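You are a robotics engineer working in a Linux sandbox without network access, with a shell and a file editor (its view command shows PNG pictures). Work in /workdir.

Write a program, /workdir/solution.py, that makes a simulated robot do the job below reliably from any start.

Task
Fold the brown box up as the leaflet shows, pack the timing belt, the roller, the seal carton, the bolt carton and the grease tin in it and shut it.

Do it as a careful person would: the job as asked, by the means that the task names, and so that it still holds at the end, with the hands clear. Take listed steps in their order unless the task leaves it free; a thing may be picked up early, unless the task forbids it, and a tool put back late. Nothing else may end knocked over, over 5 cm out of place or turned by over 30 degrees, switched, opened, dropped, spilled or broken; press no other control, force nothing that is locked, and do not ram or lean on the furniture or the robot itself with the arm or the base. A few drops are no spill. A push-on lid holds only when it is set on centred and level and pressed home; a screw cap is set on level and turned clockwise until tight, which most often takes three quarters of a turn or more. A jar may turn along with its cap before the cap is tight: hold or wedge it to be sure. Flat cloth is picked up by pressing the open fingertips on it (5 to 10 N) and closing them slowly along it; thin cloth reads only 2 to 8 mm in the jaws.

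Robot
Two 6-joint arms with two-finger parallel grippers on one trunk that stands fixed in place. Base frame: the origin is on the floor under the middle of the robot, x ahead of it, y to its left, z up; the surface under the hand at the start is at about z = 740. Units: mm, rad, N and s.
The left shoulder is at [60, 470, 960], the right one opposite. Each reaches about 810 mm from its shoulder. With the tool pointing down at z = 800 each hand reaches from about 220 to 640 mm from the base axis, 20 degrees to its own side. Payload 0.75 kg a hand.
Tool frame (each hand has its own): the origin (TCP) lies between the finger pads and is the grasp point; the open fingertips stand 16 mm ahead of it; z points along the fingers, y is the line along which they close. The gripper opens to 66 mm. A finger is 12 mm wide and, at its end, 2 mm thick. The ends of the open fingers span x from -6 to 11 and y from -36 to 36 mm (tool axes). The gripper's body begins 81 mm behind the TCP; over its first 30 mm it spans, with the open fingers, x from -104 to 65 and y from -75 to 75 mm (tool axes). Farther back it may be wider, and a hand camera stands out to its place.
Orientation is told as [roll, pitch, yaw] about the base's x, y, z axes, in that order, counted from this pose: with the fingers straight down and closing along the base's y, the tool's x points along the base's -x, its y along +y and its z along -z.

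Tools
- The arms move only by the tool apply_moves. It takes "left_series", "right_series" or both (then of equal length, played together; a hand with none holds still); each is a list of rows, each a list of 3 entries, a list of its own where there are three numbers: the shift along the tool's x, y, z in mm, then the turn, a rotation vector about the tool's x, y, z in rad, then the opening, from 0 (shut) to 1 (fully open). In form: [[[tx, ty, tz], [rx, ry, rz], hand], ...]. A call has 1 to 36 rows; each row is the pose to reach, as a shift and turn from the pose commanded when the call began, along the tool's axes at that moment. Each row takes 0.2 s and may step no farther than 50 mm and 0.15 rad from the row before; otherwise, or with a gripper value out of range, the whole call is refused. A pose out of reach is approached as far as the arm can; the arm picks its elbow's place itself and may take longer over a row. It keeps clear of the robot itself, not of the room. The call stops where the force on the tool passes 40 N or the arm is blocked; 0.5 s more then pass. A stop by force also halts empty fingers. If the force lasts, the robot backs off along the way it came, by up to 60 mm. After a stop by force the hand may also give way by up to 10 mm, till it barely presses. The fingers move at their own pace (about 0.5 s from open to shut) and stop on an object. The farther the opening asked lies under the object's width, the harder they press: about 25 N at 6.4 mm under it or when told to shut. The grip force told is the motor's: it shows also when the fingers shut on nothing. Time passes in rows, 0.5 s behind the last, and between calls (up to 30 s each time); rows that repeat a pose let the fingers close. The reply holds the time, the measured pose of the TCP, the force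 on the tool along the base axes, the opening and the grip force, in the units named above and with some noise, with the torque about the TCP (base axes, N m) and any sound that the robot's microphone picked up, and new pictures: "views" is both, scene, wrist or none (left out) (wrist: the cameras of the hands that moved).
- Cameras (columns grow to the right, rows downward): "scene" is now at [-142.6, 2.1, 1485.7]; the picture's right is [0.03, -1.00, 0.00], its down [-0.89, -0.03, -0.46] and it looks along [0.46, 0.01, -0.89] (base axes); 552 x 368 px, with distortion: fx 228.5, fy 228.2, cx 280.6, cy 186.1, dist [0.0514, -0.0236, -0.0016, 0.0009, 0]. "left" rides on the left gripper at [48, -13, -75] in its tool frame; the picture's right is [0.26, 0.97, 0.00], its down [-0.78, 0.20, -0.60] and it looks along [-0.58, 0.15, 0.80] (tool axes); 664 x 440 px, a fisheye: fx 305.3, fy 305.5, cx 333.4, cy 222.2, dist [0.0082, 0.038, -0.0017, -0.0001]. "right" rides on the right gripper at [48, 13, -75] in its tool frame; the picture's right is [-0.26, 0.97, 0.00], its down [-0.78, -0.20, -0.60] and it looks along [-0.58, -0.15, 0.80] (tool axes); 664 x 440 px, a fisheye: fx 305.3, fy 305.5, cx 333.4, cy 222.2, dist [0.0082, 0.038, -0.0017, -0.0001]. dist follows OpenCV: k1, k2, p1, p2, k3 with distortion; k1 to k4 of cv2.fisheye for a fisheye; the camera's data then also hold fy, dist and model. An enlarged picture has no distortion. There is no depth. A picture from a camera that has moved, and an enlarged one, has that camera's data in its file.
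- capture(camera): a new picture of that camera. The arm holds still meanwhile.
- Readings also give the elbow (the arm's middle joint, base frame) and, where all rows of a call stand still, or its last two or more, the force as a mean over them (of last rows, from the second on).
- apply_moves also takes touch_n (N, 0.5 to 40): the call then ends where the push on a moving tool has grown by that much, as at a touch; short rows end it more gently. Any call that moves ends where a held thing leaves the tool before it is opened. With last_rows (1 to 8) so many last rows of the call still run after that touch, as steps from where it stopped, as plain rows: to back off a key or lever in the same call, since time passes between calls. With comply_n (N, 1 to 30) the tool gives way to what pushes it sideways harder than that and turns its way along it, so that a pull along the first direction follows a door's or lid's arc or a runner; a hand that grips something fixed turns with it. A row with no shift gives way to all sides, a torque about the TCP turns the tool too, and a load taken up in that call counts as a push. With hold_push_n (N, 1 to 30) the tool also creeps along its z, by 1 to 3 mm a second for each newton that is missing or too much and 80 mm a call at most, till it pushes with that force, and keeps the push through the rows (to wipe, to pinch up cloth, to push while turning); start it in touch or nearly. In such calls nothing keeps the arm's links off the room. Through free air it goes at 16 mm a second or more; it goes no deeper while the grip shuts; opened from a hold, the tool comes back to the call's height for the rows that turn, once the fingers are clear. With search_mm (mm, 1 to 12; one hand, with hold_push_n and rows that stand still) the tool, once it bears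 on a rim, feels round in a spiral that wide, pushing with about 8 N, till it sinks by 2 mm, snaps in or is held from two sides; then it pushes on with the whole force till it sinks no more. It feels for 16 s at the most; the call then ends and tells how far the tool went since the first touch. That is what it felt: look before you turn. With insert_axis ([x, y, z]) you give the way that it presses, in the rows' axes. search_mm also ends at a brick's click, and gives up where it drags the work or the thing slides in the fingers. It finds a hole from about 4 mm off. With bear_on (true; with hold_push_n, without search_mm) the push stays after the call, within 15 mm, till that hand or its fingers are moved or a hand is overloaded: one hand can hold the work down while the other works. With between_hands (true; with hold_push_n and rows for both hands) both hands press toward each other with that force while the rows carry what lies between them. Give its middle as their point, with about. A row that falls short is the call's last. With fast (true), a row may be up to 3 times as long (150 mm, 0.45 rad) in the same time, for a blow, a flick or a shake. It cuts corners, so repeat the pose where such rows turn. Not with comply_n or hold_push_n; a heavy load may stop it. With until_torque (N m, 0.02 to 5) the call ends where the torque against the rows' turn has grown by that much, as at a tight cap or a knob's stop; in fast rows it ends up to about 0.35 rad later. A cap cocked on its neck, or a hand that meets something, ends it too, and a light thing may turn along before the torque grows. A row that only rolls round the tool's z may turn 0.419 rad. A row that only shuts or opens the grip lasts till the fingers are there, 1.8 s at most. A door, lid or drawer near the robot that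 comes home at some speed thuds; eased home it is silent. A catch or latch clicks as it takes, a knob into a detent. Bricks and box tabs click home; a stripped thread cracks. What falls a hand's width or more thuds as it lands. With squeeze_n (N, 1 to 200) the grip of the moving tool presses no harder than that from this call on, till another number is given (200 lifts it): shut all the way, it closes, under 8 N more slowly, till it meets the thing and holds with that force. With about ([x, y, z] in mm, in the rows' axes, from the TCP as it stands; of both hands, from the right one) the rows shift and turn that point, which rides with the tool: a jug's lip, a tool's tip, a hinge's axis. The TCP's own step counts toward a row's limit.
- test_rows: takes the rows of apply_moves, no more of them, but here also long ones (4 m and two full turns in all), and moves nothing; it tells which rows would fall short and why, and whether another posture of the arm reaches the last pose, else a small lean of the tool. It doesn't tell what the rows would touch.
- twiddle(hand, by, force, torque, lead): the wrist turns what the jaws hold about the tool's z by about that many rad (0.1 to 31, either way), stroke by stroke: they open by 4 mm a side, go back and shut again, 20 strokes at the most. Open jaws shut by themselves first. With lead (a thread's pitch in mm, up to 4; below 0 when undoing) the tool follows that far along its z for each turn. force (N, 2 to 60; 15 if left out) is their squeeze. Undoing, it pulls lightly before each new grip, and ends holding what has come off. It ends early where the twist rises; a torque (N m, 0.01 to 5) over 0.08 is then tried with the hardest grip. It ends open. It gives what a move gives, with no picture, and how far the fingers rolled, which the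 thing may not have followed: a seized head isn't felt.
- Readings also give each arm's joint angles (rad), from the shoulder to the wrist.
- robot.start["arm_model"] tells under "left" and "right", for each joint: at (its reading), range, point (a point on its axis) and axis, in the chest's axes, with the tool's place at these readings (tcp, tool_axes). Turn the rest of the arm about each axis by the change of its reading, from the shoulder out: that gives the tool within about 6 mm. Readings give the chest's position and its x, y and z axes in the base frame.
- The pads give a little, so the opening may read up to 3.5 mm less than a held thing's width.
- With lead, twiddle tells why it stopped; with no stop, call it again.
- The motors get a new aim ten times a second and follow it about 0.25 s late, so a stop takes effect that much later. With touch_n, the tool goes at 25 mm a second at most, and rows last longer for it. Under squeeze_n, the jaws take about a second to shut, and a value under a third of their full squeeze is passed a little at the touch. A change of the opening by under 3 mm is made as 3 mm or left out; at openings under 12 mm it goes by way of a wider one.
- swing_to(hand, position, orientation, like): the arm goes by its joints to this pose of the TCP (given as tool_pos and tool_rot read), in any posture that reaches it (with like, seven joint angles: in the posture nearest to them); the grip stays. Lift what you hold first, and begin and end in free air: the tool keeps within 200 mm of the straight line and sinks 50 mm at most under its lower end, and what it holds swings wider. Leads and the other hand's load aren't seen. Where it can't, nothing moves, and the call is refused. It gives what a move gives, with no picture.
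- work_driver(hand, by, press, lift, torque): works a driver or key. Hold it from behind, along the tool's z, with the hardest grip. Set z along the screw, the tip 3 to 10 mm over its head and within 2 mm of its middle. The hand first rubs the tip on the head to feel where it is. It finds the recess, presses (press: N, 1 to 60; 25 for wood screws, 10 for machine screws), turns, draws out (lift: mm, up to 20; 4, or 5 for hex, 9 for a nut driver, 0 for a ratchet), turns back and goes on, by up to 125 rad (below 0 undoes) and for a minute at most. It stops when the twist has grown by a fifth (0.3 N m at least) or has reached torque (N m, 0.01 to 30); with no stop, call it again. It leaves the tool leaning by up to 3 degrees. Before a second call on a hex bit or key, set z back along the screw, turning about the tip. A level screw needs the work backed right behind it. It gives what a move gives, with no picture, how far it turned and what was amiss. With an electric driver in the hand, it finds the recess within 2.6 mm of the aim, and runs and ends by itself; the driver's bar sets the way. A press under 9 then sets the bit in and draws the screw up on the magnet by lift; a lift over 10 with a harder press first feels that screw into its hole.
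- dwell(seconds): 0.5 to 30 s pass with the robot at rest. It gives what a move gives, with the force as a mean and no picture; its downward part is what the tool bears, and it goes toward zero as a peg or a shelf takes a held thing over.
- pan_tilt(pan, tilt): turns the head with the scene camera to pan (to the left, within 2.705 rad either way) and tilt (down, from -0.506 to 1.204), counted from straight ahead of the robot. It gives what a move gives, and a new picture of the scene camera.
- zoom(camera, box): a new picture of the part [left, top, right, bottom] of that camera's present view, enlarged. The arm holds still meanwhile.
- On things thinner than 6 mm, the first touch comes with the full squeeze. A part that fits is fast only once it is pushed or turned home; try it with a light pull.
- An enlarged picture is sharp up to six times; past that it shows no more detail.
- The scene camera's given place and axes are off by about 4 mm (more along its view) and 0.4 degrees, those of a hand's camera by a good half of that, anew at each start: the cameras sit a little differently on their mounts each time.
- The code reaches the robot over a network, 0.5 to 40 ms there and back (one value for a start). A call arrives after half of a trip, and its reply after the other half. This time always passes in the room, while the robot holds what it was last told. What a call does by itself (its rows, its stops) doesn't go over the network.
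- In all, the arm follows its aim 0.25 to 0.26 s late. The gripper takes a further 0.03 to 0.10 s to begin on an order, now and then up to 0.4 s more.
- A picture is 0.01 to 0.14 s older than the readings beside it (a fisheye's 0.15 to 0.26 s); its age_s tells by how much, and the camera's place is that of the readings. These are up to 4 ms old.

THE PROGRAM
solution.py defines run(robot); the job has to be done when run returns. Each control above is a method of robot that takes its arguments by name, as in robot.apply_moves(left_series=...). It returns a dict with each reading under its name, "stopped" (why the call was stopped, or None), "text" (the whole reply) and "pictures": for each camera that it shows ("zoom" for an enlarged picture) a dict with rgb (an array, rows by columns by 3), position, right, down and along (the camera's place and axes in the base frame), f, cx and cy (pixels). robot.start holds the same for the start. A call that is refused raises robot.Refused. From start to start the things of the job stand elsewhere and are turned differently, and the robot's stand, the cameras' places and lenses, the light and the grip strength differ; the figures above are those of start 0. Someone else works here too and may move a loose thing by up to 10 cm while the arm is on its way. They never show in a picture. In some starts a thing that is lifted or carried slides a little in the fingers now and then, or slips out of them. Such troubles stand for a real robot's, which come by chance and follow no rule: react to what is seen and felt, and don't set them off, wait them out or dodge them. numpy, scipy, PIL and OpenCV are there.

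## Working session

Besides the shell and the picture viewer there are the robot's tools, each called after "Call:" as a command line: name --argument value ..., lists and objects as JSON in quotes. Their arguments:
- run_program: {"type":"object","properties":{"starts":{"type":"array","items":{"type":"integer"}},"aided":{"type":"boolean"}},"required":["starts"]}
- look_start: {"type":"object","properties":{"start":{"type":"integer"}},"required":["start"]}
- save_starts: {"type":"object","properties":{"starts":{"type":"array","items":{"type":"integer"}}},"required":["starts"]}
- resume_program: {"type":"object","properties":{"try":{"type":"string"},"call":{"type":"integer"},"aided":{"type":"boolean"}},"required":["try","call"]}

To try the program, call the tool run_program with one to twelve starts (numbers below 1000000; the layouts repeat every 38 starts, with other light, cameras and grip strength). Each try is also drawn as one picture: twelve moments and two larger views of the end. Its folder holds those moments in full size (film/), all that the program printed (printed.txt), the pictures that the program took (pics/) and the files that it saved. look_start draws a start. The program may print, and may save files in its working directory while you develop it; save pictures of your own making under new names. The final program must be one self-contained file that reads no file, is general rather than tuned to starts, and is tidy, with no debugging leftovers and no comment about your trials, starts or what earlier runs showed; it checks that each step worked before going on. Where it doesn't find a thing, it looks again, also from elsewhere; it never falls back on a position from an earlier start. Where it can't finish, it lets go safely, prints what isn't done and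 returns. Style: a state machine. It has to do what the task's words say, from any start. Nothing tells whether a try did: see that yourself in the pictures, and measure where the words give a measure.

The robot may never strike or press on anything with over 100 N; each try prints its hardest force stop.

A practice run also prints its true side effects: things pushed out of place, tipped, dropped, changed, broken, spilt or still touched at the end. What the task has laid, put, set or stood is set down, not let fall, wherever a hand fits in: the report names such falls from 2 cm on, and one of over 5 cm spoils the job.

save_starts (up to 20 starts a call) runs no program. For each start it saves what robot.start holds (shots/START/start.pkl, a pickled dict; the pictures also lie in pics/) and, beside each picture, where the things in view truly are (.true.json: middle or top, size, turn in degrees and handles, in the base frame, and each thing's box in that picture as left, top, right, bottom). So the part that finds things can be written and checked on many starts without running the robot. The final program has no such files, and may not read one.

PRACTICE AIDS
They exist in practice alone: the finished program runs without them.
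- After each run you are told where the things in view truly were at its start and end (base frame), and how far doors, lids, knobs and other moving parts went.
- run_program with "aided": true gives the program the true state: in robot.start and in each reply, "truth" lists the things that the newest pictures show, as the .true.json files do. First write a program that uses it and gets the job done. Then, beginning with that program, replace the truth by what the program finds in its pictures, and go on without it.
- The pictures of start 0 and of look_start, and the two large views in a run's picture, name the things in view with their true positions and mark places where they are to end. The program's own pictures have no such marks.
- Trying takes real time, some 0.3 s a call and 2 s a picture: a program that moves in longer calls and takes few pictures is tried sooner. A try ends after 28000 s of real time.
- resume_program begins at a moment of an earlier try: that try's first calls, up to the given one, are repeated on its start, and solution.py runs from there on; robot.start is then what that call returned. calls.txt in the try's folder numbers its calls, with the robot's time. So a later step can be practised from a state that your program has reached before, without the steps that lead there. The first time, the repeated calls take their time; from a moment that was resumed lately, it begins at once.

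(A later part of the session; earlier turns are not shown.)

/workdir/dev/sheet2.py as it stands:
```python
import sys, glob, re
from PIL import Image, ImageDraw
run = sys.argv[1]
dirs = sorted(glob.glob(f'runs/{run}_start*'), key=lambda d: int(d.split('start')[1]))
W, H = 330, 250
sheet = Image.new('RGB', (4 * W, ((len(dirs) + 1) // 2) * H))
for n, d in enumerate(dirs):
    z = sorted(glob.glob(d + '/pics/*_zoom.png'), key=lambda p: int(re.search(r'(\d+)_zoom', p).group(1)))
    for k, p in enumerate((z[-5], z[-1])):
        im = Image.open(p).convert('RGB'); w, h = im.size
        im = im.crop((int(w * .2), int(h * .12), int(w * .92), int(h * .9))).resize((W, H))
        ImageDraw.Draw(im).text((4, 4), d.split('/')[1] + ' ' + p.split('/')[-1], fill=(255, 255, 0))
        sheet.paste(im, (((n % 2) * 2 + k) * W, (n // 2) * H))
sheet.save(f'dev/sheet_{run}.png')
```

Call:
run_program --starts '[199,200,201,202,203,204,205,206,207,208,209,210]'

```text
start 199: the program ran to its end; ended at 1960 s after 1031 calls; force stops 0; side effects: none; picture: runs/176_start199/film.png
truly, at the start (base frame, mm): brown box middle [424.0, -45.0, 741.0], turned 24.0 degrees; timing belt middle [679.0, -362.0, 753.0], turned 136.0 degrees; brown box inside top [423.0, -44.0, 743.0], turned 24.0 degrees; roller middle [486.0, -381.0, 753.0], turned 6.0 degrees; seal carton middle [325.0, 376.0, 751.0], turned -63.0 degrees; bolt carton middle [467.0, 343.0, 752.0], turned -101.0 degrees; grease tin middle [560.0, 255.0, 752.0], turned -109.0 degrees; brown box lid middle [332.0, 162.0, 741.0], turned to -0.0 degrees (shut 90.0, open 0.0); brown box right lid wing middle [437.0, 212.0, 741.0], turned to 0.0 degrees (shut 90.0, open 0.0); brown box lid flap middle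 [289.0, 259.0, 741.0], turned to 0.0 degrees (shut 90.0, open 0.0); brown box back wall middle [377.0, 61.0, 741.0], turned to -0.0 degrees (shut 90.0, open 0.0); brown box right back ear middle [492.0, 111.0, 741.0], turned to 0.0 degrees (shut 90.0, open 0.0); brown box left side middle [309.0, -96.0, 741.0], turned to 0.0 degrees (shut 90.0, open 0.0); brown box left front ear middle [357.0, -203.0, 741.0], turned to -0.0 degrees (shut 90.0, open 0.0); brown box left lid wing middle [225.0, 118.0, 741.0], turned to 0.0 degrees (shut 90.0, open 0.0); brown box front wall middle [471.0, -151.0, 741.0], turned to -0.0 degrees (shut 90.0, open 0.0)
truly, at the end (base frame, mm): brown box middle [384.0, -17.0, 741.0], turned -1.0 degrees; brown box inside top [384.0, -15.0, 743.0], turned -1.0 degrees; grease tin middle [449.0, 20.0, 755.0], turned 9.0 degrees; vice jaw middle [283.0, -780.0, 950.0], slid to -0.0 (shut 0.0, open 80.0); vice screw bar middle [208.0, -780.0, 926.0], turned to -0.0 degrees (shut 0.0, open 200.0); scrap tray middle [525.0, 710.0, 753.0], turned -90.0 degrees
truly, parts that move: brown box lid turns from 90 (shut) to 0 (open) degrees: -0 at the start, -0.4 to 92.8 on the way, 92.8 at the end; brown box right lid wing turns from 90 (shut) to 0 (open) degrees: 0 at the start, 0 to 161.4 on the way, 92.3 at the end; brown box lid flap turns from 90 (shut) to 0 (open) degrees: 0 at the start, 0 to 110.1 on the way, 86.8 at the end; brown box back wall turns from 90 (shut) to 0 (open) degrees: -0 at the start, -0.2 to 90.5 on the way, 87.4 at the end; brown box right back ear turns from 90 (shut) to 0 (open) degrees: 0 at the start, -71.7 to 156.7 on the way, 89.4 at the end; brown box left side turns from 90 (shut) to 0 (open) degrees: 0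 at the start, 0 to 159 on the way, 89.3 at the end; brown box left front ear turns from 90 (shut) to 0 (open) degrees: -0 at the start, -71.4 to 148.5 on the way, 89.6 at the end; brown box left lid wing turns from 90 (shut) to 0 (open) degrees: 0 at the start, 0 to 157.9 on the way, 89.2 at the end
The box is folded, packed and shut.

start 200: the program ran to its end; ended at 1808 s after 948 calls; force stops 0; side effects: none; picture: runs/176_start200/film.png
truly, at the start (base frame, mm): brown box middle [361.0, -129.0, 741.0], turned -1.0 degrees; timing belt middle [648.0, -448.0, 753.0], turned -67.0 degrees; brown box inside top [361.0, -127.0, 743.0], turned -1.0 degrees; roller middle [395.0, -496.0, 753.0], turned -18.0 degrees; seal carton middle [543.0, 185.0, 751.0], turned -55.0 degrees; bolt carton middle [401.0, 294.0, 752.0], turned -42.0 degrees; grease tin middle [700.0, 180.0, 752.0], turned 137.0 degrees; brown box lid middle [366.0, 97.0, 741.0], turned to 0.0 degrees (shut 90.0, open 0.0); brown box front wall middle [358.0, -245.0, 741.0], turned to -0.0 degrees (shut 90.0, open 0.0); brown box wall top middle [357.0, -272.0, 741.0], turned to -0.0 degrees (shut 90.0, open 0.0); brown box inner wall middle [357.0, -299.0, 741.0], turned to 0.0 degrees (shut 90.0, open 0.0); brown box back wall middle [364.0, -13.0, 741.0], turned to -0.0 degrees (shut 90.0, open 0.0); brown box left lid wing middle [251.0, 103.0, 741.0], turned to 0.0 degrees (shut 90.0, open 0.0); brown box right front ear middle [483.0, -249.0, 741.0], turned to -0.0 degrees (shut 90.0, open 0.0); brown box lid flap middle [369.0, 203.0, 741.0], turned to 0.0 degrees (shut 90.0, open 0.0); brown box right lid wing middle [482.0, 98.0, 741.0], turned to 0.0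 degrees (shut 90.0, open 0.0)
truly, at the end (base frame, mm): brown box middle [379.0, -24.0, 741.0], turned -1.0 degrees; brown box inside top [379.0, -22.0, 743.0], turned -1.0 degrees; grease tin middle [442.0, 14.0, 755.0], turned 166.0 degrees; scrap tray middle [425.0, 610.0, 753.0], turned -90.0 degrees; vice jaw middle [183.0, -880.0, 950.0], slid to -0.0 (shut 0.0, open 80.0)
truly, parts that move: brown box lid turns from 90 (shut) to 0 (open) degrees: 0 at the start, -0.3 to 92.9 on the way, 92.9 at the end; brown box front wall turns from 90 (shut) to 0 (open) degrees: -0 at the start, -0.2 to 90.6 on the way, 89.4 at the end; brown box wall top turns from 90 (shut) to 0 (open) degrees: -0 at the start, -0 to 97.5 on the way, 94 at the end; brown box inner wall turns from 90 (shut) to 0 (open) degrees: 0 at the start, 0 to 110 on the way, 85.2 at the end; brown box back wall turns from 90 (shut) to 0 (open) degrees: -0 at the start, -0.2 to 90.5 on the way, 87.4 at the end; brown box left lid wing turns from 90 (shut) to 0 (open) degrees: 0 at the start, 0 to 159.4 on the way, 90.1 at the end; brown box right front ear turns from 90 (shut) to 0 (open) degrees: -0 at the start, -76.1 to 145.7 on the way, 89.6 at the end; brown box lid flap turns from 90 (shut) to 0 (open) degrees: 0 at the start, 0 to 111.5 on the way, 86.7 at the end
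The box is folded, packed and shut.

start 201: the program ran to its end; ended at 1876 s after 962 calls; force stops 0; side effects: none; picture: runs/176_start201/film.png
truly, at the start (base frame, mm): brown box middle [477.0, -79.0, 741.0], turned 27.0 degrees; timing belt middle [700.0, -286.0, 753.0], turned 37.0 degrees; brown box inside top [476.0, -78.0, 743.0], turned 27.0 degrees; roller middle [428.0, -304.0, 753.0], turned 153.0 degrees; seal carton middle [526.0, 370.0, 751.0], turned -70.0 degrees; bolt carton middle [550.0, 467.0, 752.0], turned -25.0 degrees; grease tin middle [599.0, 282.0, 752.0], turned 30.0 degrees; brown box right lid wing middle [476.0, 178.0, 741.0], turned to 0.0 degrees (shut 90.0, open 0.0); brown box lid flap middle [327.0, 217.0, 741.0], turned to 0.0 degrees (shut 90.0, open 0.0); brown box lid middle [375.0, 123.0, 741.0], turned to 0.0 degrees (shut 90.0, open 0.0); brown box right back ear middle [537.0, 80.0, 741.0], turned to 0.0 degrees (shut 90.0, open 0.0); brown box left back ear middle [313.0, -33.0, 741.0], turned to 0.0 degrees (shut 90.0, open 0.0); brown box left side middle [365.0, -136.0, 741.0], turned to 0.0 degrees (shut 90.0, open 0.0); brown box left lid wing middle [270.0, 73.0, 741.0], turned to 0.0 degrees (shut 90.0, open 0.0); brown box back wall middle [425.0, 24.0, 741.0], turned to -0.0 degrees (shut 90.0, open 0.0); brown box left front ear middle [419.0, -241.0, 741.0], turned to -0.0 degrees (shut 90.0, open 0.0)
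truly, at the end (base frame, mm): brown box middle [376.0, -25.0, 741.0], turned -1.0 degrees; brown box inside top [376.0, -23.0, 743.0], turned -1.0 degrees; grease tin middle [439.0, 12.0, 755.0], turned -149.0 degrees; vice jaw middle [283.0, -730.0, 950.0], slid to -0.0 (shut 0.0, open 80.0); vice screw bar middle [208.0, -730.0, 926.0], turned to -0.0 degrees (shut 0.0, open 200.0)
truly, parts that move: brown box right lid wing turns from 90 (shut) to 0 (open) degrees: 0 at the start, 0 to 162.9 on the way, 88.7 at the end; brown box lid flap turns from 90 (shut) to 0 (open) degrees: 0 at the start, 0 to 106.2 on the way, 86.8 at the end; brown box lid turns from 90 (shut) to 0 (open) degrees: 0 at the start, -0.3 to 92.8 on the way, 92.8 at the end; brown box right back ear turns from 90 (shut) to 0 (open) degrees: 0 at the start, -69.1 to 155 on the way, 89.4 at the end; brown box left back ear turns from 90 (shut) to 0 (open) degrees: 0 at the start, -76.6 to 158 on the way, 89.4 at the end; brown box left side turns from 90 (shut) to 0 (open) degrees: 0 at the start, 0 to 160.3 on the way, 89.6 at the end; brown box left lid wing turns from 90 (shut) to 0 (open) degrees: 0 at the start, 0 to 160.4 on the way, 89.9 at the end; brown box back wall turns from 90 (shut) to 0 (open) degrees: -0 at the start, -0.2 to 90.5 on the way, 87.3 at the end
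Failed to pack the roller: a part slipped out of the fingers.
The box is folded, packed and shut.

start 202: the program ran to its end; ended at 1838 s after 961 calls; force stops 0; side effects: none; picture: runs/176_start202/film.png
truly, at the start (base frame, mm): brown box middle [454.0, 13.0, 741.0], turned -14.0 degrees; timing belt middle [588.0, -365.0, 753.0], turned 180.0 degrees; brown box inside top [454.0, 14.0, 743.0], turned -14.0 degrees; roller middle [377.0, -352.0, 753.0], turned -171.0 degrees; seal carton middle [323.0, 458.0, 751.0], turned 128.0 degrees; bolt carton middle [749.0, 354.0, 752.0], turned -71.0 degrees; grease tin middle [671.0, 402.0, 752.0], turned 168.0 degrees; brown box left front ear middle [304.0, -71.0, 741.0], turned to -0.0 degrees (shut 90.0, open 0.0); brown box left side middle [332.0, 43.0, 741.0], turned to 0.0 degrees (shut 90.0, open 0.0); brown box front wall middle [426.0, -100.0, 741.0], turned to -0.0 degrees (shut 90.0, open 0.0); brown box wall top middle [420.0, -126.0, 741.0], turned to -0.0 degrees (shut 90.0, open 0.0); brown box inner wall middle [413.0, -153.0, 741.0], turned to 0.0 degrees (shut 90.0, open 0.0); brown box left back ear middle [359.0, 154.0, 741.0], turned to 0.0 degrees (shut 90.0, open 0.0); brown box back wall middle [481.0, 125.0, 741.0], turned to -0.0 degrees (shut 90.0, open 0.0); scrap tray middle [525.0, 810.0, 753.0], turned -90.0 degrees; brown box right front ear middle [548.0, -131.0, 741.0], turned to -0.0 degrees (shut 90.0, open 0.0)
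truly, at the end (base frame, mm): brown box middle [372.0, -26.0, 741.0], turned 0.0 degrees; brown box inside top [372.0, -24.0, 743.0], turned 0.0 degrees; roller middle [435.0, -55.0, 756.0], turned 11.0 degrees; bolt carton middle [376.0, -56.0, 755.0], turned -90.0 degrees; grease tin middle [432.0, 13.0, 755.0], turned -163.0 degrees; vice jaw middle [283.0, -680.0, 950.0], slid to -0.0 (shut 0.0, open 80.0); vice screw bar middle [208.0, -680.0, 926.0], turned to -0.0 degrees (shut 0.0, open 200.0)
truly, parts that move: brown box left front ear turns from 90 (shut) to 0 (open) degrees: -0 at the start, -73 to 145 on the way, 89.6 at the end; brown box left side turns from 90 (shut) to 0 (open) degrees: 0 at the start, 0 to 159.4 on the way, 89.5 at the end; brown box front wall turns from 90 (shut) to 0 (open) degrees: -0 at the start, -0.2 to 90.7 on the way, 89.4 at the end; brown box wall top turns from 90 (shut) to 0 (open) degrees: -0 at the start, -0.1 to 98.6 on the way, 93.1 at the end; brown box inner wall turns from 90 (shut) to 0 (open) degrees: 0 at the start, -1.4 to 109.6 on the way, 86.1 at the end; brown box left back ear turns from 90 (shut) to 0 (open) degrees: 0 at the start, -73 to 158.5 on the way, 89.4 at the end; brown box back wall turns from 90 (shut) to 0 (open) degrees: -0 at the start, -0.2 to 90.5 on the way, 87.3 at the end; brown box right front ear turns from 90 (shut) to 0 (open) degrees: -0 at the start, -76.3 to 147.4 on the way, 89.6 at the end
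The box is folded, packed and shut.

start 203: the program ran to its end; ended at 1746 s after 916 calls; force stops 0; side effects: none; picture: runs/176_start203/film.png
truly, at the start (base frame, mm): brown box middle [442.0, -35.0, 741.0], turned 11.0 degrees; timing belt middle [571.0, -476.0, 753.0], turned 46.0 degrees; brown box inside top [442.0, -34.0, 743.0], turned 11.0 degrees; roller middle [442.0, -368.0, 753.0], turned -108.0 degrees; seal carton middle [327.0, 390.0, 751.0], turned -64.0 degrees; bolt carton middle [462.0, 466.0, 752.0], turned 13.0 degrees; grease tin middle [612.0, 274.0, 752.0], turned -44.0 degrees; brown box left lid wing middle [284.0, 167.0, 741.0], turned to 0.0 degrees (shut 90.0, open 0.0); brown box lid middle [398.0, 187.0, 741.0], turned to 0.0 degrees (shut 90.0, open 0.0); brown box left side middle [319.0, -60.0, 741.0], turned to 0.0 degrees (shut 90.0, open 0.0); brown box left back ear middle [296.0, 53.0, 741.0], turned to 0.0 degrees (shut 90.0, open 0.0); brown box back wall middle [419.0, 78.0, 741.0], turned to -0.0 degrees (shut 90.0, open 0.0); brown box lid flap middle [377.0, 291.0, 741.0], turned to 0.0 degrees (shut 90.0, open 0.0); brown box left front ear middle [342.0, -175.0, 741.0], turned to -0.0 degrees (shut 90.0, open 0.0); brown box right lid wing middle [511.0, 212.0, 741.0], turned to 0.0 degrees (shut 90.0, open 0.0); brown box front wall middle [465.0, -149.0, 741.0], turned to -0.0 degrees (shut 90.0, open 0.0)
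truly, at the end (base frame, mm): brown box middle [378.0, -31.0, 741.0], turned 0.0 degrees; timing belt middle [325.0, -21.0, 756.0], turned -88.0 degrees; brown box inside top [378.0, -29.0, 743.0], turned 0.0 degrees; roller middle [442.0, -59.0, 756.0], turned 75.0 degrees; seal carton middle [384.0, 6.0, 754.0], turned 180.0 degrees; bolt carton middle [382.0, -65.0, 755.0], turned 90.0 degrees; grease tin middle [437.0, 8.0, 755.0], turned 15.0 degrees; vice jaw middle [233.0, -780.0, 950.0], slid to -0.0 (shut 0.0, open 80.0); vice screw bar middle [158.0, -780.0, 926.0], turned to -0.0 degrees (shut 0.0, open 200.0); scrap tray middle [475.0, 710.0, 753.0], turned -90.0 degrees
truly, parts that move: brown box left lid wing turns from 90 (shut) to 0 (open) degrees: 0 at the start, 0 to 159.1 on the way, 89.7 at the end; brown box lid turns from 90 (shut) to 0 (open) degrees: 0 at the start, -0.3 to 92.8 on the way, 92.8 at the end; brown box left side turns from 90 (shut) to 0 (open) degrees: 0 at the start, 0 to 159.6 on the way, 89.6 at the end; brown box left back ear turns from 90 (shut) to 0 (open) degrees: 0 at the start, -73.6 to 158 on the way, 89.4 at the end; brown box back wall turns from 90 (shut) to 0 (open) degrees: -0 at the start, -0.2 to 90.5 on the way, 87.3 at the end; brown box lid flap turns from 90 (shut) to 0 (open) degrees: 0 at the start, 0 to 111.1 on the way, 86.8 at the end; brown box left front ear turns from 90 (shut) to 0 (open) degrees: -0 at the start, -73.6 to 145.3 on the way, 89.6 at the end; brown box right lid wing turns from 90 (shut) to 0 (open) degrees: 0 at the start, 0 to 158.5 on the way, 87.8 at the end
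Failed to pack the roller: a part slipped out of the fingers.
The box is folded, packed and shut.

start 204: the program ran to its end; ended at 1758 s after 933 calls; force stops 0; side effects: none; picture: runs/176_start204/film.png
truly, at the start (base frame, mm): brown box middle [396.0, -116.0, 741.0], turned -1.0 degrees; timing belt middle [501.0, -495.0, 753.0], turned 5.0 degrees; brown box inside top [396.0, -114.0, 743.0], turned -1.0 degrees; roller middle [660.0, -323.0, 753.0], turned -17.0 degrees; seal carton middle [349.0, 329.0, 751.0], turned 73.0 degrees; bolt carton middle [726.0, 268.0, 752.0], turned 86.0 degrees; grease tin middle [540.0, 298.0, 752.0], turned -76.0 degrees; brown box left lid wing middle [286.0, 117.0, 741.0], turned to 0.0 degrees (shut 90.0, open 0.0); brown box lid middle [401.0, 111.0, 741.0], turned to 0.0 degrees (shut 90.0, open 0.0); brown box lid flap middle [404.0, 217.0, 741.0], turned to 0.0 degrees (shut 90.0, open 0.0); brown box left back ear middle [273.0, 3.0, 741.0], turned to 0.0 degrees (shut 90.0, open 0.0); brown box back wall middle [399.0, 0.0, 741.0], turned to -0.0 degrees (shut 90.0, open 0.0); brown box left side middle [270.0, -112.0, 741.0], turned to 0.0 degrees (shut 90.0, open 0.0); brown box left front ear middle [267.0, -230.0, 741.0], turned to -0.0 degrees (shut 90.0, open 0.0); brown box front wall middle [393.0, -231.0, 741.0], turned to -0.0 degrees (shut 90.0, open 0.0); brown box wall top middle [392.0, -259.0, 741.0], turned to -0.0 degrees (shut 90.0, open 0.0)
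truly, at the end (base frame, mm): brown box middle [377.0, -17.0, 741.0], turned 0.0 degrees; brown box inside top [377.0, -15.0, 743.0], turned 0.0 degrees; grease tin middle [437.0, 20.0, 755.0], turned 43.0 degrees; vice jaw middle [233.0, -830.0, 950.0], slid to -0.0 (shut 0.0, open 80.0); vice screw bar middle [158.0, -830.0, 926.0], turned to -0.0 degrees (shut 0.0, open 200.0); scrap tray middle [475.0, 660.0, 753.0], turned -90.0 degrees
truly, parts that move: brown box left lid wing turns from 90 (shut) to 0 (open) degrees: 0 at the start, 0 to 160 on the way, 89.4 at the end; brown box lid turns from 90 (shut) to 0 (open) degrees: 0 at the start, -0.4 to 92.8 on the way, 92.8 at the end; brown box lid flap turns from 90 (shut) to 0 (open) degrees: 0 at the start, 0 to 107.8 on the way, 86.8 at the end; brown box left back ear turns from 90 (shut) to 0 (open) degrees: 0 at the start, -70.7 to 156.5 on the way, 89.4 at the end; brown box back wall turns from 90 (shut) to 0 (open) degrees: -0 at the start, -0.2 to 90.5 on the way, 87.3 at the end; brown box left side turns from 90 (shut) to 0 (open) degrees: 0 at the start, 0 to 158.8 on the way, 89.5 at the end; brown box left front ear turns from 90 (shut) to 0 (open) degrees: -0 at the start, -70.8 to 147.1 on the way, 89.6 at the end; brown box front wall turns from 90 (shut) to 0 (open) degrees: -0 at the start, -0.2 to 90.6 on the way, 89.4 at the end
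Failed to pack the bolt carton: a part slipped out of the fingers.
Failed to pack the bolt carton: the bolt carton is not where it was.
The box is folded, packed and shut.

start 205: the program ran to its end; ended at 1894 s after 978 calls; force stops 0; side effects: none; picture: runs/176_start205/film.png
truly, at the start (base frame, mm): brown box middle [411.0, -88.0, 741.0], turned -11.0 degrees; timing belt middle [704.0, -333.0, 753.0], turned 121.0 degrees; brown box inside top [412.0, -86.0, 743.0], turned -11.0 degrees; roller middle [508.0, -453.0, 753.0], turned 67.0 degrees; seal carton middle [339.0, 365.0, 751.0], turned 151.0 degrees; bolt carton middle [516.0, 348.0, 752.0], turned 82.0 degrees; grease tin middle [727.0, 370.0, 752.0], turned -102.0 degrees; brown box left side middle [288.0, -63.0, 741.0], turned to 0.0 degrees (shut 90.0, open 0.0); brown box left front ear middle [265.0, -178.0, 741.0], turned to -0.0 degrees (shut 90.0, open 0.0); brown box front wall middle [388.0, -201.0, 741.0], turned to -0.0 degrees (shut 90.0, open 0.0); brown box left lid wing middle [343.0, 160.0, 741.0], turned to 0.0 degrees (shut 90.0, open 0.0); brown box wall top middle [383.0, -228.0, 741.0], turned to -0.0 degrees (shut 90.0, open 0.0); brown box left back ear middle [311.0, 50.0, 741.0], turned to 0.0 degrees (shut 90.0, open 0.0); brown box inner wall middle [378.0, -254.0, 741.0], turned to 0.0 degrees (shut 90.0, open 0.0); brown box back wall middle [434.0, 26.0, 741.0], turned to -0.0 degrees (shut 90.0, open 0.0); brown box lid middle [456.0, 134.0, 741.0], turned to 0.0 degrees (shut 90.0, open 0.0)
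truly, at the end (base frame, mm): brown box middle [375.0, -23.0, 741.0], turned -1.0 degrees; brown box inside top [375.0, -22.0, 743.0], turned -1.0 degrees; grease tin middle [434.0, 14.0, 755.0], turned -102.0 degrees; vice jaw middle [283.0, -780.0, 950.0], slid to -0.0 (shut 0.0, open 80.0); vice screw bar middle [208.0, -780.0, 926.0], turned to -0.0 degrees (shut 0.0, open 200.0); scrap tray middle [525.0, 710.0, 753.0], turned -90.0 degrees
truly, parts that move: brown box left side turns from 90 (shut) to 0 (open) degrees: 0 at the start, 0 to 158.8 on the way, 89.1 at the end; brown box left front ear turns from 90 (shut) to 0 (open) degrees: -0 at the start, -70.9 to 143.7 on the way, 89.6 at the end; brown box front wall turns from 90 (shut) to 0 (open) degrees: -0 at the start, -0.2 to 90.7 on the way, 89.4 at the end; brown box left lid wing turns from 90 (shut) to 0 (open) degrees: 0 at the start, 0 to 161.6 on the way, 89.4 at the end; brown box wall top turns from 90 (shut) to 0 (open) degrees: -0 at the start, -0 to 97.5 on the way, 88.4 at the end; brown box left back ear turns from 90 (shut) to 0 (open) degrees: 0 at the start, -70.9 to 158 on the way, 89.6 at the end; brown box inner wall turns from 90 (shut) to 0 (open) degrees: 0 at the start, 0 to 109.7 on the way, 90.8 at the end; brown box back wall turns from 90 (shut) to 0 (open) degrees: -0 at the start, -0.2 to 90.5 on the way, 90 at the end
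The box is folded, packed and shut.

start 206: the program ran to its end; ended at 1874 s after 974 calls; force stops 1, the hardest at 40 N; side effects: none; picture: runs/176_start206/film.png
truly, at the start (base frame, mm): brown box middle [501.0, -34.0, 741.0], turned 10.0 degrees; timing belt middle [623.0, -364.0, 753.0], turned 139.0 degrees; brown box inside top [501.0, -32.0, 743.0], turned 10.0 degrees; roller middle [378.0, -267.0, 753.0], turned 112.0 degrees; seal carton middle [372.0, 463.0, 751.0], turned 147.0 degrees; bolt carton middle [488.0, 397.0, 752.0], turned 177.0 degrees; grease tin middle [567.0, 499.0, 752.0], turned 174.0 degrees; brown box left lid wing middle [347.0, 172.0, 741.0], turned to 0.0 degrees (shut 90.0, open 0.0); brown box left side middle [377.0, -56.0, 741.0], turned to 0.0 degrees (shut 90.0, open 0.0); brown box lid middle [462.0, 189.0, 741.0], turned to 0.0 degrees (shut 90.0, open 0.0); brown box left front ear middle [398.0, -171.0, 741.0], turned to -0.0 degrees (shut 90.0, open 0.0); brown box lid flap middle [443.0, 293.0, 741.0], turned to 0.0 degrees (shut 90.0, open 0.0); brown box left back ear middle [357.0, 58.0, 741.0], turned to 0.0 degrees (shut 90.0, open 0.0); brown box back wall middle [481.0, 80.0, 741.0], turned to -0.0 degrees (shut 90.0, open 0.0); brown box front wall middle [521.0, -148.0, 741.0], turned to -0.0 degrees (shut 90.0, open 0.0); brown box right lid wing middle [575.0, 212.0, 741.0], turned to 0.0 degrees (shut 90.0, open 0.0)
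truly, at the end (base frame, mm): brown box middle [381.0, -25.0, 741.0], turned 0.0 degrees; brown box inside top [381.0, -23.0, 743.0], turned 0.0 degrees; grease tin middle [440.0, 15.0, 755.0], turned -97.0 degrees; vice jaw middle [283.0, -680.0, 950.0], slid to -0.0 (shut 0.0, open 80.0); vice screw bar middle [208.0, -680.0, 926.0], turned to -0.0 degrees (shut 0.0, open 200.0)
truly, parts that move: brown box left lid wing turns from 90 (shut) to 0 (open) degrees: 0 at the start, 0 to 160.5 on the way, 89.3 at the end; brown box left side turns from 90 (shut) to 0 (open) degrees: 0 at the start, 0 to 159.2 on the way, 89.6 at the end; brown box lid turns from 90 (shut) to 0 (open) degrees: 0 at the start, -0.3 to 92.7 on the way, 92.7 at the end; brown box left front ear turns from 90 (shut) to 0 (open) degrees: -0 at the start, -72.8 to 147.3 on the way, 89.6 at the end; brown box lid flap turns from 90 (shut) to 0 (open) degrees: 0 at the start, 0 to 107.9 on the way, 86.8 at the end; brown box left back ear turns from 90 (shut) to 0 (open) degrees: 0 at the start, -72.8 to 158.9 on the way, 89.4 at the end; brown box back wall turns from 90 (shut) to 0 (open) degrees: -0 at the start, -0.2 to 90.5 on the way, 87.3 at the end; brown box front wall turns from 90 (shut) to 0 (open) degrees: -0 at the start, -0.2 to 90.6 on the way, 89.4 at the end
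Failed to raise the near side: a move was stopped: stopped in row 11 (right hand): the force on the tool passed its limit at 40 N (the readings are from after the stop); the commanded pose is now the measured one.
The box is folded, packed and shut.

start 207: the program ran to its end; ended at 1906 s after 987 calls; force stops 0; side effects: none; picture: runs/176_start207/film.png
truly, at the start (base frame, mm): brown box middle [475.0, -13.0, 741.0], turned 8.0 degrees; timing belt middle [567.0, -311.0, 753.0], turned 85.0 degrees; brown box inside top [475.0, -12.0, 743.0], turned 8.0 degrees; roller middle [438.0, -391.0, 753.0], turned -54.0 degrees; seal carton middle [588.0, 482.0, 751.0], turned -111.0 degrees; bolt carton middle [430.0, 410.0, 752.0], turned 42.0 degrees; grease tin middle [657.0, 404.0, 752.0], turned 23.0 degrees; brown box left side middle [351.0, -32.0, 741.0], turned to 0.0 degrees (shut 90.0, open 0.0); brown box left front ear middle [368.0, -148.0, 741.0], turned to -0.0 degrees (shut 90.0, open 0.0); brown box lid flap middle [427.0, 315.0, 741.0], turned to 0.0 degrees (shut 90.0, open 0.0); brown box left back ear middle [334.0, 82.0, 741.0], turned to 0.0 degrees (shut 90.0, open 0.0); brown box lid middle [442.0, 210.0, 741.0], turned to 0.0 degrees (shut 90.0, open 0.0); brown box front wall middle [492.0, -128.0, 741.0], turned to -0.0 degrees (shut 90.0, open 0.0); brown box wall top middle [496.0, -155.0, 741.0], turned to -0.0 degrees (shut 90.0, open 0.0); brown box right lid wing middle [556.0, 230.0, 741.0], turned to 0.0 degrees (shut 90.0, open 0.0); brown box left lid wing middle [327.0, 197.0, 741.0], turned to 0.0 degrees (shut 90.0, open 0.0)
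truly, at the end (base frame, mm): brown box middle [374.0, -28.0, 741.0], turned -2.0 degrees; brown box inside top [374.0, -26.0, 743.0], turned -2.0 degrees; roller middle [437.0, -56.0, 756.0], turned 126.0 degrees; bolt carton middle [372.0, -57.0, 755.0], turned -92.0 degrees; grease tin middle [436.0, 9.0, 755.0], turned 54.0 degrees; vice jaw middle [283.0, -680.0, 950.0], slid to -0.0 (shut 0.0, open 80.0); vice screw bar middle [208.0, -680.0, 926.0], turned to -0.0 degrees (shut 0.0, open 200.0)
truly, parts that move: brown box left side turns from 90 (shut) to 0 (open) degrees: 0 at the start, 0 to 158.3 on the way, 89.5 at the end; brown box left front ear turns from 90 (shut) to 0 (open) degrees: -0 at the start, -69.4 to 145.4 on the way, 89.6 at the end; brown box lid flap turns from 90 (shut) to 0 (open) degrees: 0 at the start, 0 to 110.4 on the way, 86.7 at the end; brown box left back ear turns from 90 (shut) to 0 (open) degrees: 0 at the start, -69.3 to 159.4 on the way, 89.4 at the end; brown box lid turns from 90 (shut) to 0 (open) degrees: 0 at the start, -0.5 to 92.9 on the way, 92.9 at the end; brown box front wall turns from 90 (shut) to 0 (open) degrees: -0 at the start, -0.2 to 90.6 on the way, 89.4 at the end; brown box wall top turns from 90 (shut) to 0 (open) degrees: -0 at the start, -0.1 to 96.9 on the way, 93 at the end; brown box right lid wing turns from 90 (shut) to 0 (open) degrees: 0 at the start, 0 to 167.4 on the way, 87.8 at the end
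The box is folded, packed and shut.

start 208: the program ran to its end; ended at 1875 s after 979 calls; force stops 0; side effects: none; picture: runs/176_start208/film.png
truly, at the start (base frame, mm): brown box middle [348.0, -158.0, 741.0], turned 7.0 degrees; timing belt middle [462.0, -467.0, 753.0], turned 128.0 degrees; brown box inside top [348.0, -156.0, 743.0], turned 7.0 degrees; roller middle [298.0, -490.0, 753.0], turned 42.0 degrees; seal carton middle [575.0, 200.0, 751.0], turned -99.0 degrees; bolt carton middle [366.0, 359.0, 752.0], turned 98.0 degrees; grease tin middle [480.0, 279.0, 752.0], turned 152.0 degrees; brown box lid middle [319.0, 67.0, 741.0], turned to 0.0 degrees (shut 90.0, open 0.0); brown box lid flap middle [306.0, 172.0, 741.0], turned to 0.0 degrees (shut 90.0, open 0.0); brown box right lid wing middle [434.0, 85.0, 741.0], turned to 0.0 degrees (shut 90.0, open 0.0); brown box back wall middle [333.0, -43.0, 741.0], turned to -0.0 degrees (shut 90.0, open 0.0); brown box inner wall middle [370.0, -326.0, 741.0], turned to 0.0 degrees (shut 90.0, open 0.0); brown box left lid wing middle [204.0, 55.0, 741.0], turned to 0.0 degrees (shut 90.0, open 0.0); brown box wall top middle [366.0, -300.0, 741.0], turned to -0.0 degrees (shut 90.0, open 0.0); brown box front wall middle [363.0, -272.0, 741.0], turned to -0.0 degrees (shut 90.0, open 0.0); brown box right front ear middle [487.0, -258.0, 741.0], turned to -0.0 degrees (shut 90.0, open 0.0)
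truly, at the end (base frame, mm): brown box middle [382.0, -28.0, 741.0], turned -1.0 degrees; brown box inside top [382.0, -26.0, 743.0], turned -1.0 degrees; grease tin middle [447.0, 10.0, 755.0], turned -29.0 degrees; scrap tray middle [375.0, 660.0, 753.0], turned -90.0 degrees; vice jaw middle [133.0, -830.0, 950.0], slid to -0.0 (shut 0.0, open 80.0)
truly, parts that move: brown box lid turns from 90 (shut) to 0 (open) degrees: 0 at the start, -0.4 to 92.9 on the way, 92.9 at the end; brown box lid flap turns from 90 (shut) to 0 (open) degrees: 0 at the start, 0 to 112.6 on the way, 86.7 at the end; brown box right lid wing turns from 90 (shut) to 0 (open) degrees: 0 at the start, 0 to 162.1 on the way, 91.9 at the end; brown box back wall turns from 90 (shut) to 0 (open) degrees: -0 at the start, -0.2 to 90.5 on the way, 87.4 at the end; brown box inner wall turns from 90 (shut) to 0 (open) degrees: 0 at the start, 0 to 109.8 on the way, 86.1 at the end; brown box left lid wing turns from 90 (shut) to 0 (open) degrees: 0 at the start, 0 to 158.7 on the way, 89.5 at the end; brown box wall top turns from 90 (shut) to 0 (open) degrees: -0 at the start, -0.1 to 97.3 on the way, 93 at the end; brown box front wall turns from 90 (shut) to 0 (open) degrees: -0 at the start, -1.7 to 90.6 on the way, 89.4 at the end
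The box is folded, packed and shut.

start 209: the program ran to its end; ended at 1734 s after 919 calls; force stops 0; side effects: none; picture: runs/176_start209/film.png
truly, at the start (base frame, mm): brown box middle [328.0, -68.0, 741.0], turned 25.0 degrees; timing belt middle [494.0, -430.0, 753.0], turned -20.0 degrees; brown box inside top [327.0, -67.0, 743.0], turned 25.0 degrees; roller middle [358.0, -466.0, 753.0], turned -18.0 degrees; seal carton middle [400.0, 382.0, 751.0], turned 116.0 degrees; bolt carton middle [617.0, 185.0, 752.0], turned -31.0 degrees; grease tin middle [496.0, 230.0, 752.0], turned 154.0 degrees; brown box right back ear middle [393.0, 89.0, 741.0], turned to 0.0 degrees (shut 90.0, open 0.0); brown box right lid wing middle [336.0, 189.0, 741.0], turned to 0.0 degrees (shut 90.0, open 0.0); brown box back wall middle [279.0, 37.0, 741.0], turned to -0.0 degrees (shut 90.0, open 0.0); brown box lid middle [232.0, 137.0, 741.0], turned to -0.0 degrees (shut 90.0, open 0.0); brown box right side middle [442.0, -15.0, 741.0], turned to 0.0 degrees (shut 90.0, open 0.0); brown box front wall middle [377.0, -173.0, 741.0], turned to -0.0 degrees (shut 90.0, open 0.0); brown box wall top middle [388.0, -198.0, 741.0], turned to -0.0 degrees (shut 90.0, open 0.0); brown box lid flap middle [187.0, 233.0, 741.0], turned to 0.0 degrees (shut 90.0, open 0.0); brown box left side middle [214.0, -121.0, 741.0], turned to 0.0 degrees (shut 90.0, open 0.0)
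truly, at the end (base frame, mm): brown box middle [376.0, -23.0, 741.0], turned -1.0 degrees; brown box inside top [376.0, -22.0, 743.0], turned -1.0 degrees; grease tin middle [440.0, 15.0, 755.0], turned -85.0 degrees; vice jaw middle [183.0, -830.0, 950.0], slid to -0.0 (shut 0.0, open 80.0); scrap tray middle [425.0, 660.0, 753.0], turned -90.0 degrees
truly, parts that move: brown box right back ear turns from 90 (shut) to 0 (open) degrees: 0 at the start, -77.3 to 156.7 on the way, 89.4 at the end; brown box right lid wing turns from 90 (shut) to 0 (open) degrees: 0 at the start, 0 to 156.8 on the way, 87.7 at the end; brown box back wall turns from 90 (shut) to 0 (open) degrees: -0 at the start, -0.2 to 90.5 on the way, 87.3 at the end; brown box lid turns from 90 (shut) to 0 (open) degrees: -0 at the start, -0.4 to 92.8 on the way, 92.8 at the end; brown box right side turns from 90 (shut) to 0 (open) degrees: 0 at the start, 0 to 160.6 on the way, 89.3 at the end; brown box front wall turns from 90 (shut) to 0 (open) degrees: -0 at the start, -0.6 to 90.7 on the way, 89.4 at the end; brown box wall top turns from 90 (shut) to 0 (open) degrees: -0 at the start, -0 to 93.8 on the way, 91 at the end; brown box lid flap turns from 90 (shut) to 0 (open) degrees: 0 at the start, 0 to 109.5 on the way, 86.8 at the end
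Failed to raise the far side: the right hand came down on something.
The box is folded, packed and shut.

start 210: the program ran to its end; ended at 1828 s after 951 calls; force stops 1, the hardest at 40 N; side effects: none; picture: runs/176_start210/film.png
truly, at the start (base frame, mm): brown box middle [301.0, -110.0, 741.0], turned -14.0 degrees; timing belt middle [615.0, -427.0, 753.0], turned 69.0 degrees; brown box inside top [301.0, -109.0, 743.0], turned -14.0 degrees; roller middle [379.0, -412.0, 753.0], turned -108.0 degrees; seal carton middle [325.0, 339.0, 751.0], turned 176.0 degrees; bolt carton middle [471.0, 265.0, 752.0], turned -140.0 degrees; grease tin middle [699.0, 256.0, 752.0], turned -107.0 degrees; brown box lid middle [357.0, 109.0, 741.0], turned to 0.0 degrees (shut 90.0, open 0.0); brown box left lid wing middle [246.0, 141.0, 741.0], turned to 0.0 degrees (shut 90.0, open 0.0); brown box lid flap middle [384.0, 211.0, 741.0], turned to 0.0 degrees (shut 90.0, open 0.0); brown box back wall middle [330.0, 2.0, 741.0], turned to -0.0 degrees (shut 90.0, open 0.0); brown box front wall middle [272.0, -223.0, 741.0], turned to -0.0 degrees (shut 90.0, open 0.0); brown box right side middle [423.0, -142.0, 741.0], turned to 0.0 degrees (shut 90.0, open 0.0); brown box right lid wing middle [470.0, 83.0, 741.0], turned to 0.0 degrees (shut 90.0, open 0.0); brown box wall top middle [265.0, -249.0, 741.0], turned to -0.0 degrees (shut 90.0, open 0.0); brown box left back ear middle [208.0, 32.0, 741.0], turned to 0.0 degrees (shut 90.0, open 0.0)
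truly, at the end (base frame, mm): brown box middle [383.0, -23.0, 741.0], turned 1.0 degrees; brown box inside top [383.0, -21.0, 743.0], turned 1.0 degrees; grease tin middle [448.0, 15.0, 755.0], turned -78.0 degrees; vice jaw middle [183.0, -830.0, 950.0], slid to -0.0 (shut 0.0, open 80.0); scrap tray middle [425.0, 660.0, 753.0], turned -90.0 degrees
truly, parts that move: brown box lid turns from 90 (shut) to 0 (open) degrees: 0 at the start, -0.4 to 92.8 on the way, 92.8 at the end; brown box left lid wing turns from 90 (shut) to 0 (open) degrees: 0 at the start, 0 to 160.8 on the way, 89.8 at the end; brown box lid flap turns from 90 (shut) to 0 (open) degrees: 0 at the start, 0 to 109.1 on the way, 86.8 at the end; brown box back wall turns from 90 (shut) to 0 (open) degrees: -0 at the start, -0.2 to 90.5 on the way, 87.3 at the end; brown box front wall turns from 90 (shut) to 0 (open) degrees: -0 at the start, -0.2 to 90.7 on the way, 89.4 at the end; brown box right side turns from 90 (shut) to 0 (open) degrees: 0 at the start, 0 to 159.9 on the way, 89.6 at the end; brown box right lid wing turns from 90 (shut) to 0 (open) degrees: 0 at the start, 0 to 162.2 on the way, 89.3 at the end; brown box wall top turns from 90 (shut) to 0 (open) degrees: -0 at the start, -0 to 97.5 on the way, 93 at the end
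Failed to raise the near wing: a move was stopped: stopped in row 5 (left hand): the force on the tool passed its limit at 40 N (the readings are from after the stop); the commanded pose is now the measured one.
The box is folded, packed and shut.
```

```bash
cd /workdir && python3 dev/sheet2.py 176 && python3 - <<'E'
import glob
from PIL import Image
out=Image.new('RGB',(1400,600))
for i,s in enumerate((205,204)):
    f=sorted(glob.glob(f'/workdir/runs/176_start{s}/pics/*_zoom.png'),key=lambda p:int(p.split('/')[-1].split('_')[0]))[-1]
    im=Image.open(f); w,h=im.size; print(f,w,h)
    out.paste(im.crop((int(w*.42),int(h*.22),int(w*.78),int(h*.22)+int(w*.36*6/7))).resize((700,600),Image.LANCZOS),(700*i,0))
out.save('/workdir/dev/cmp205.png')
E
```

```text
/workdir/runs/176_start205/pics/1044_zoom.png 552 372
/workdir/runs/176_start204/pics/999_zoom.png 552 372
```

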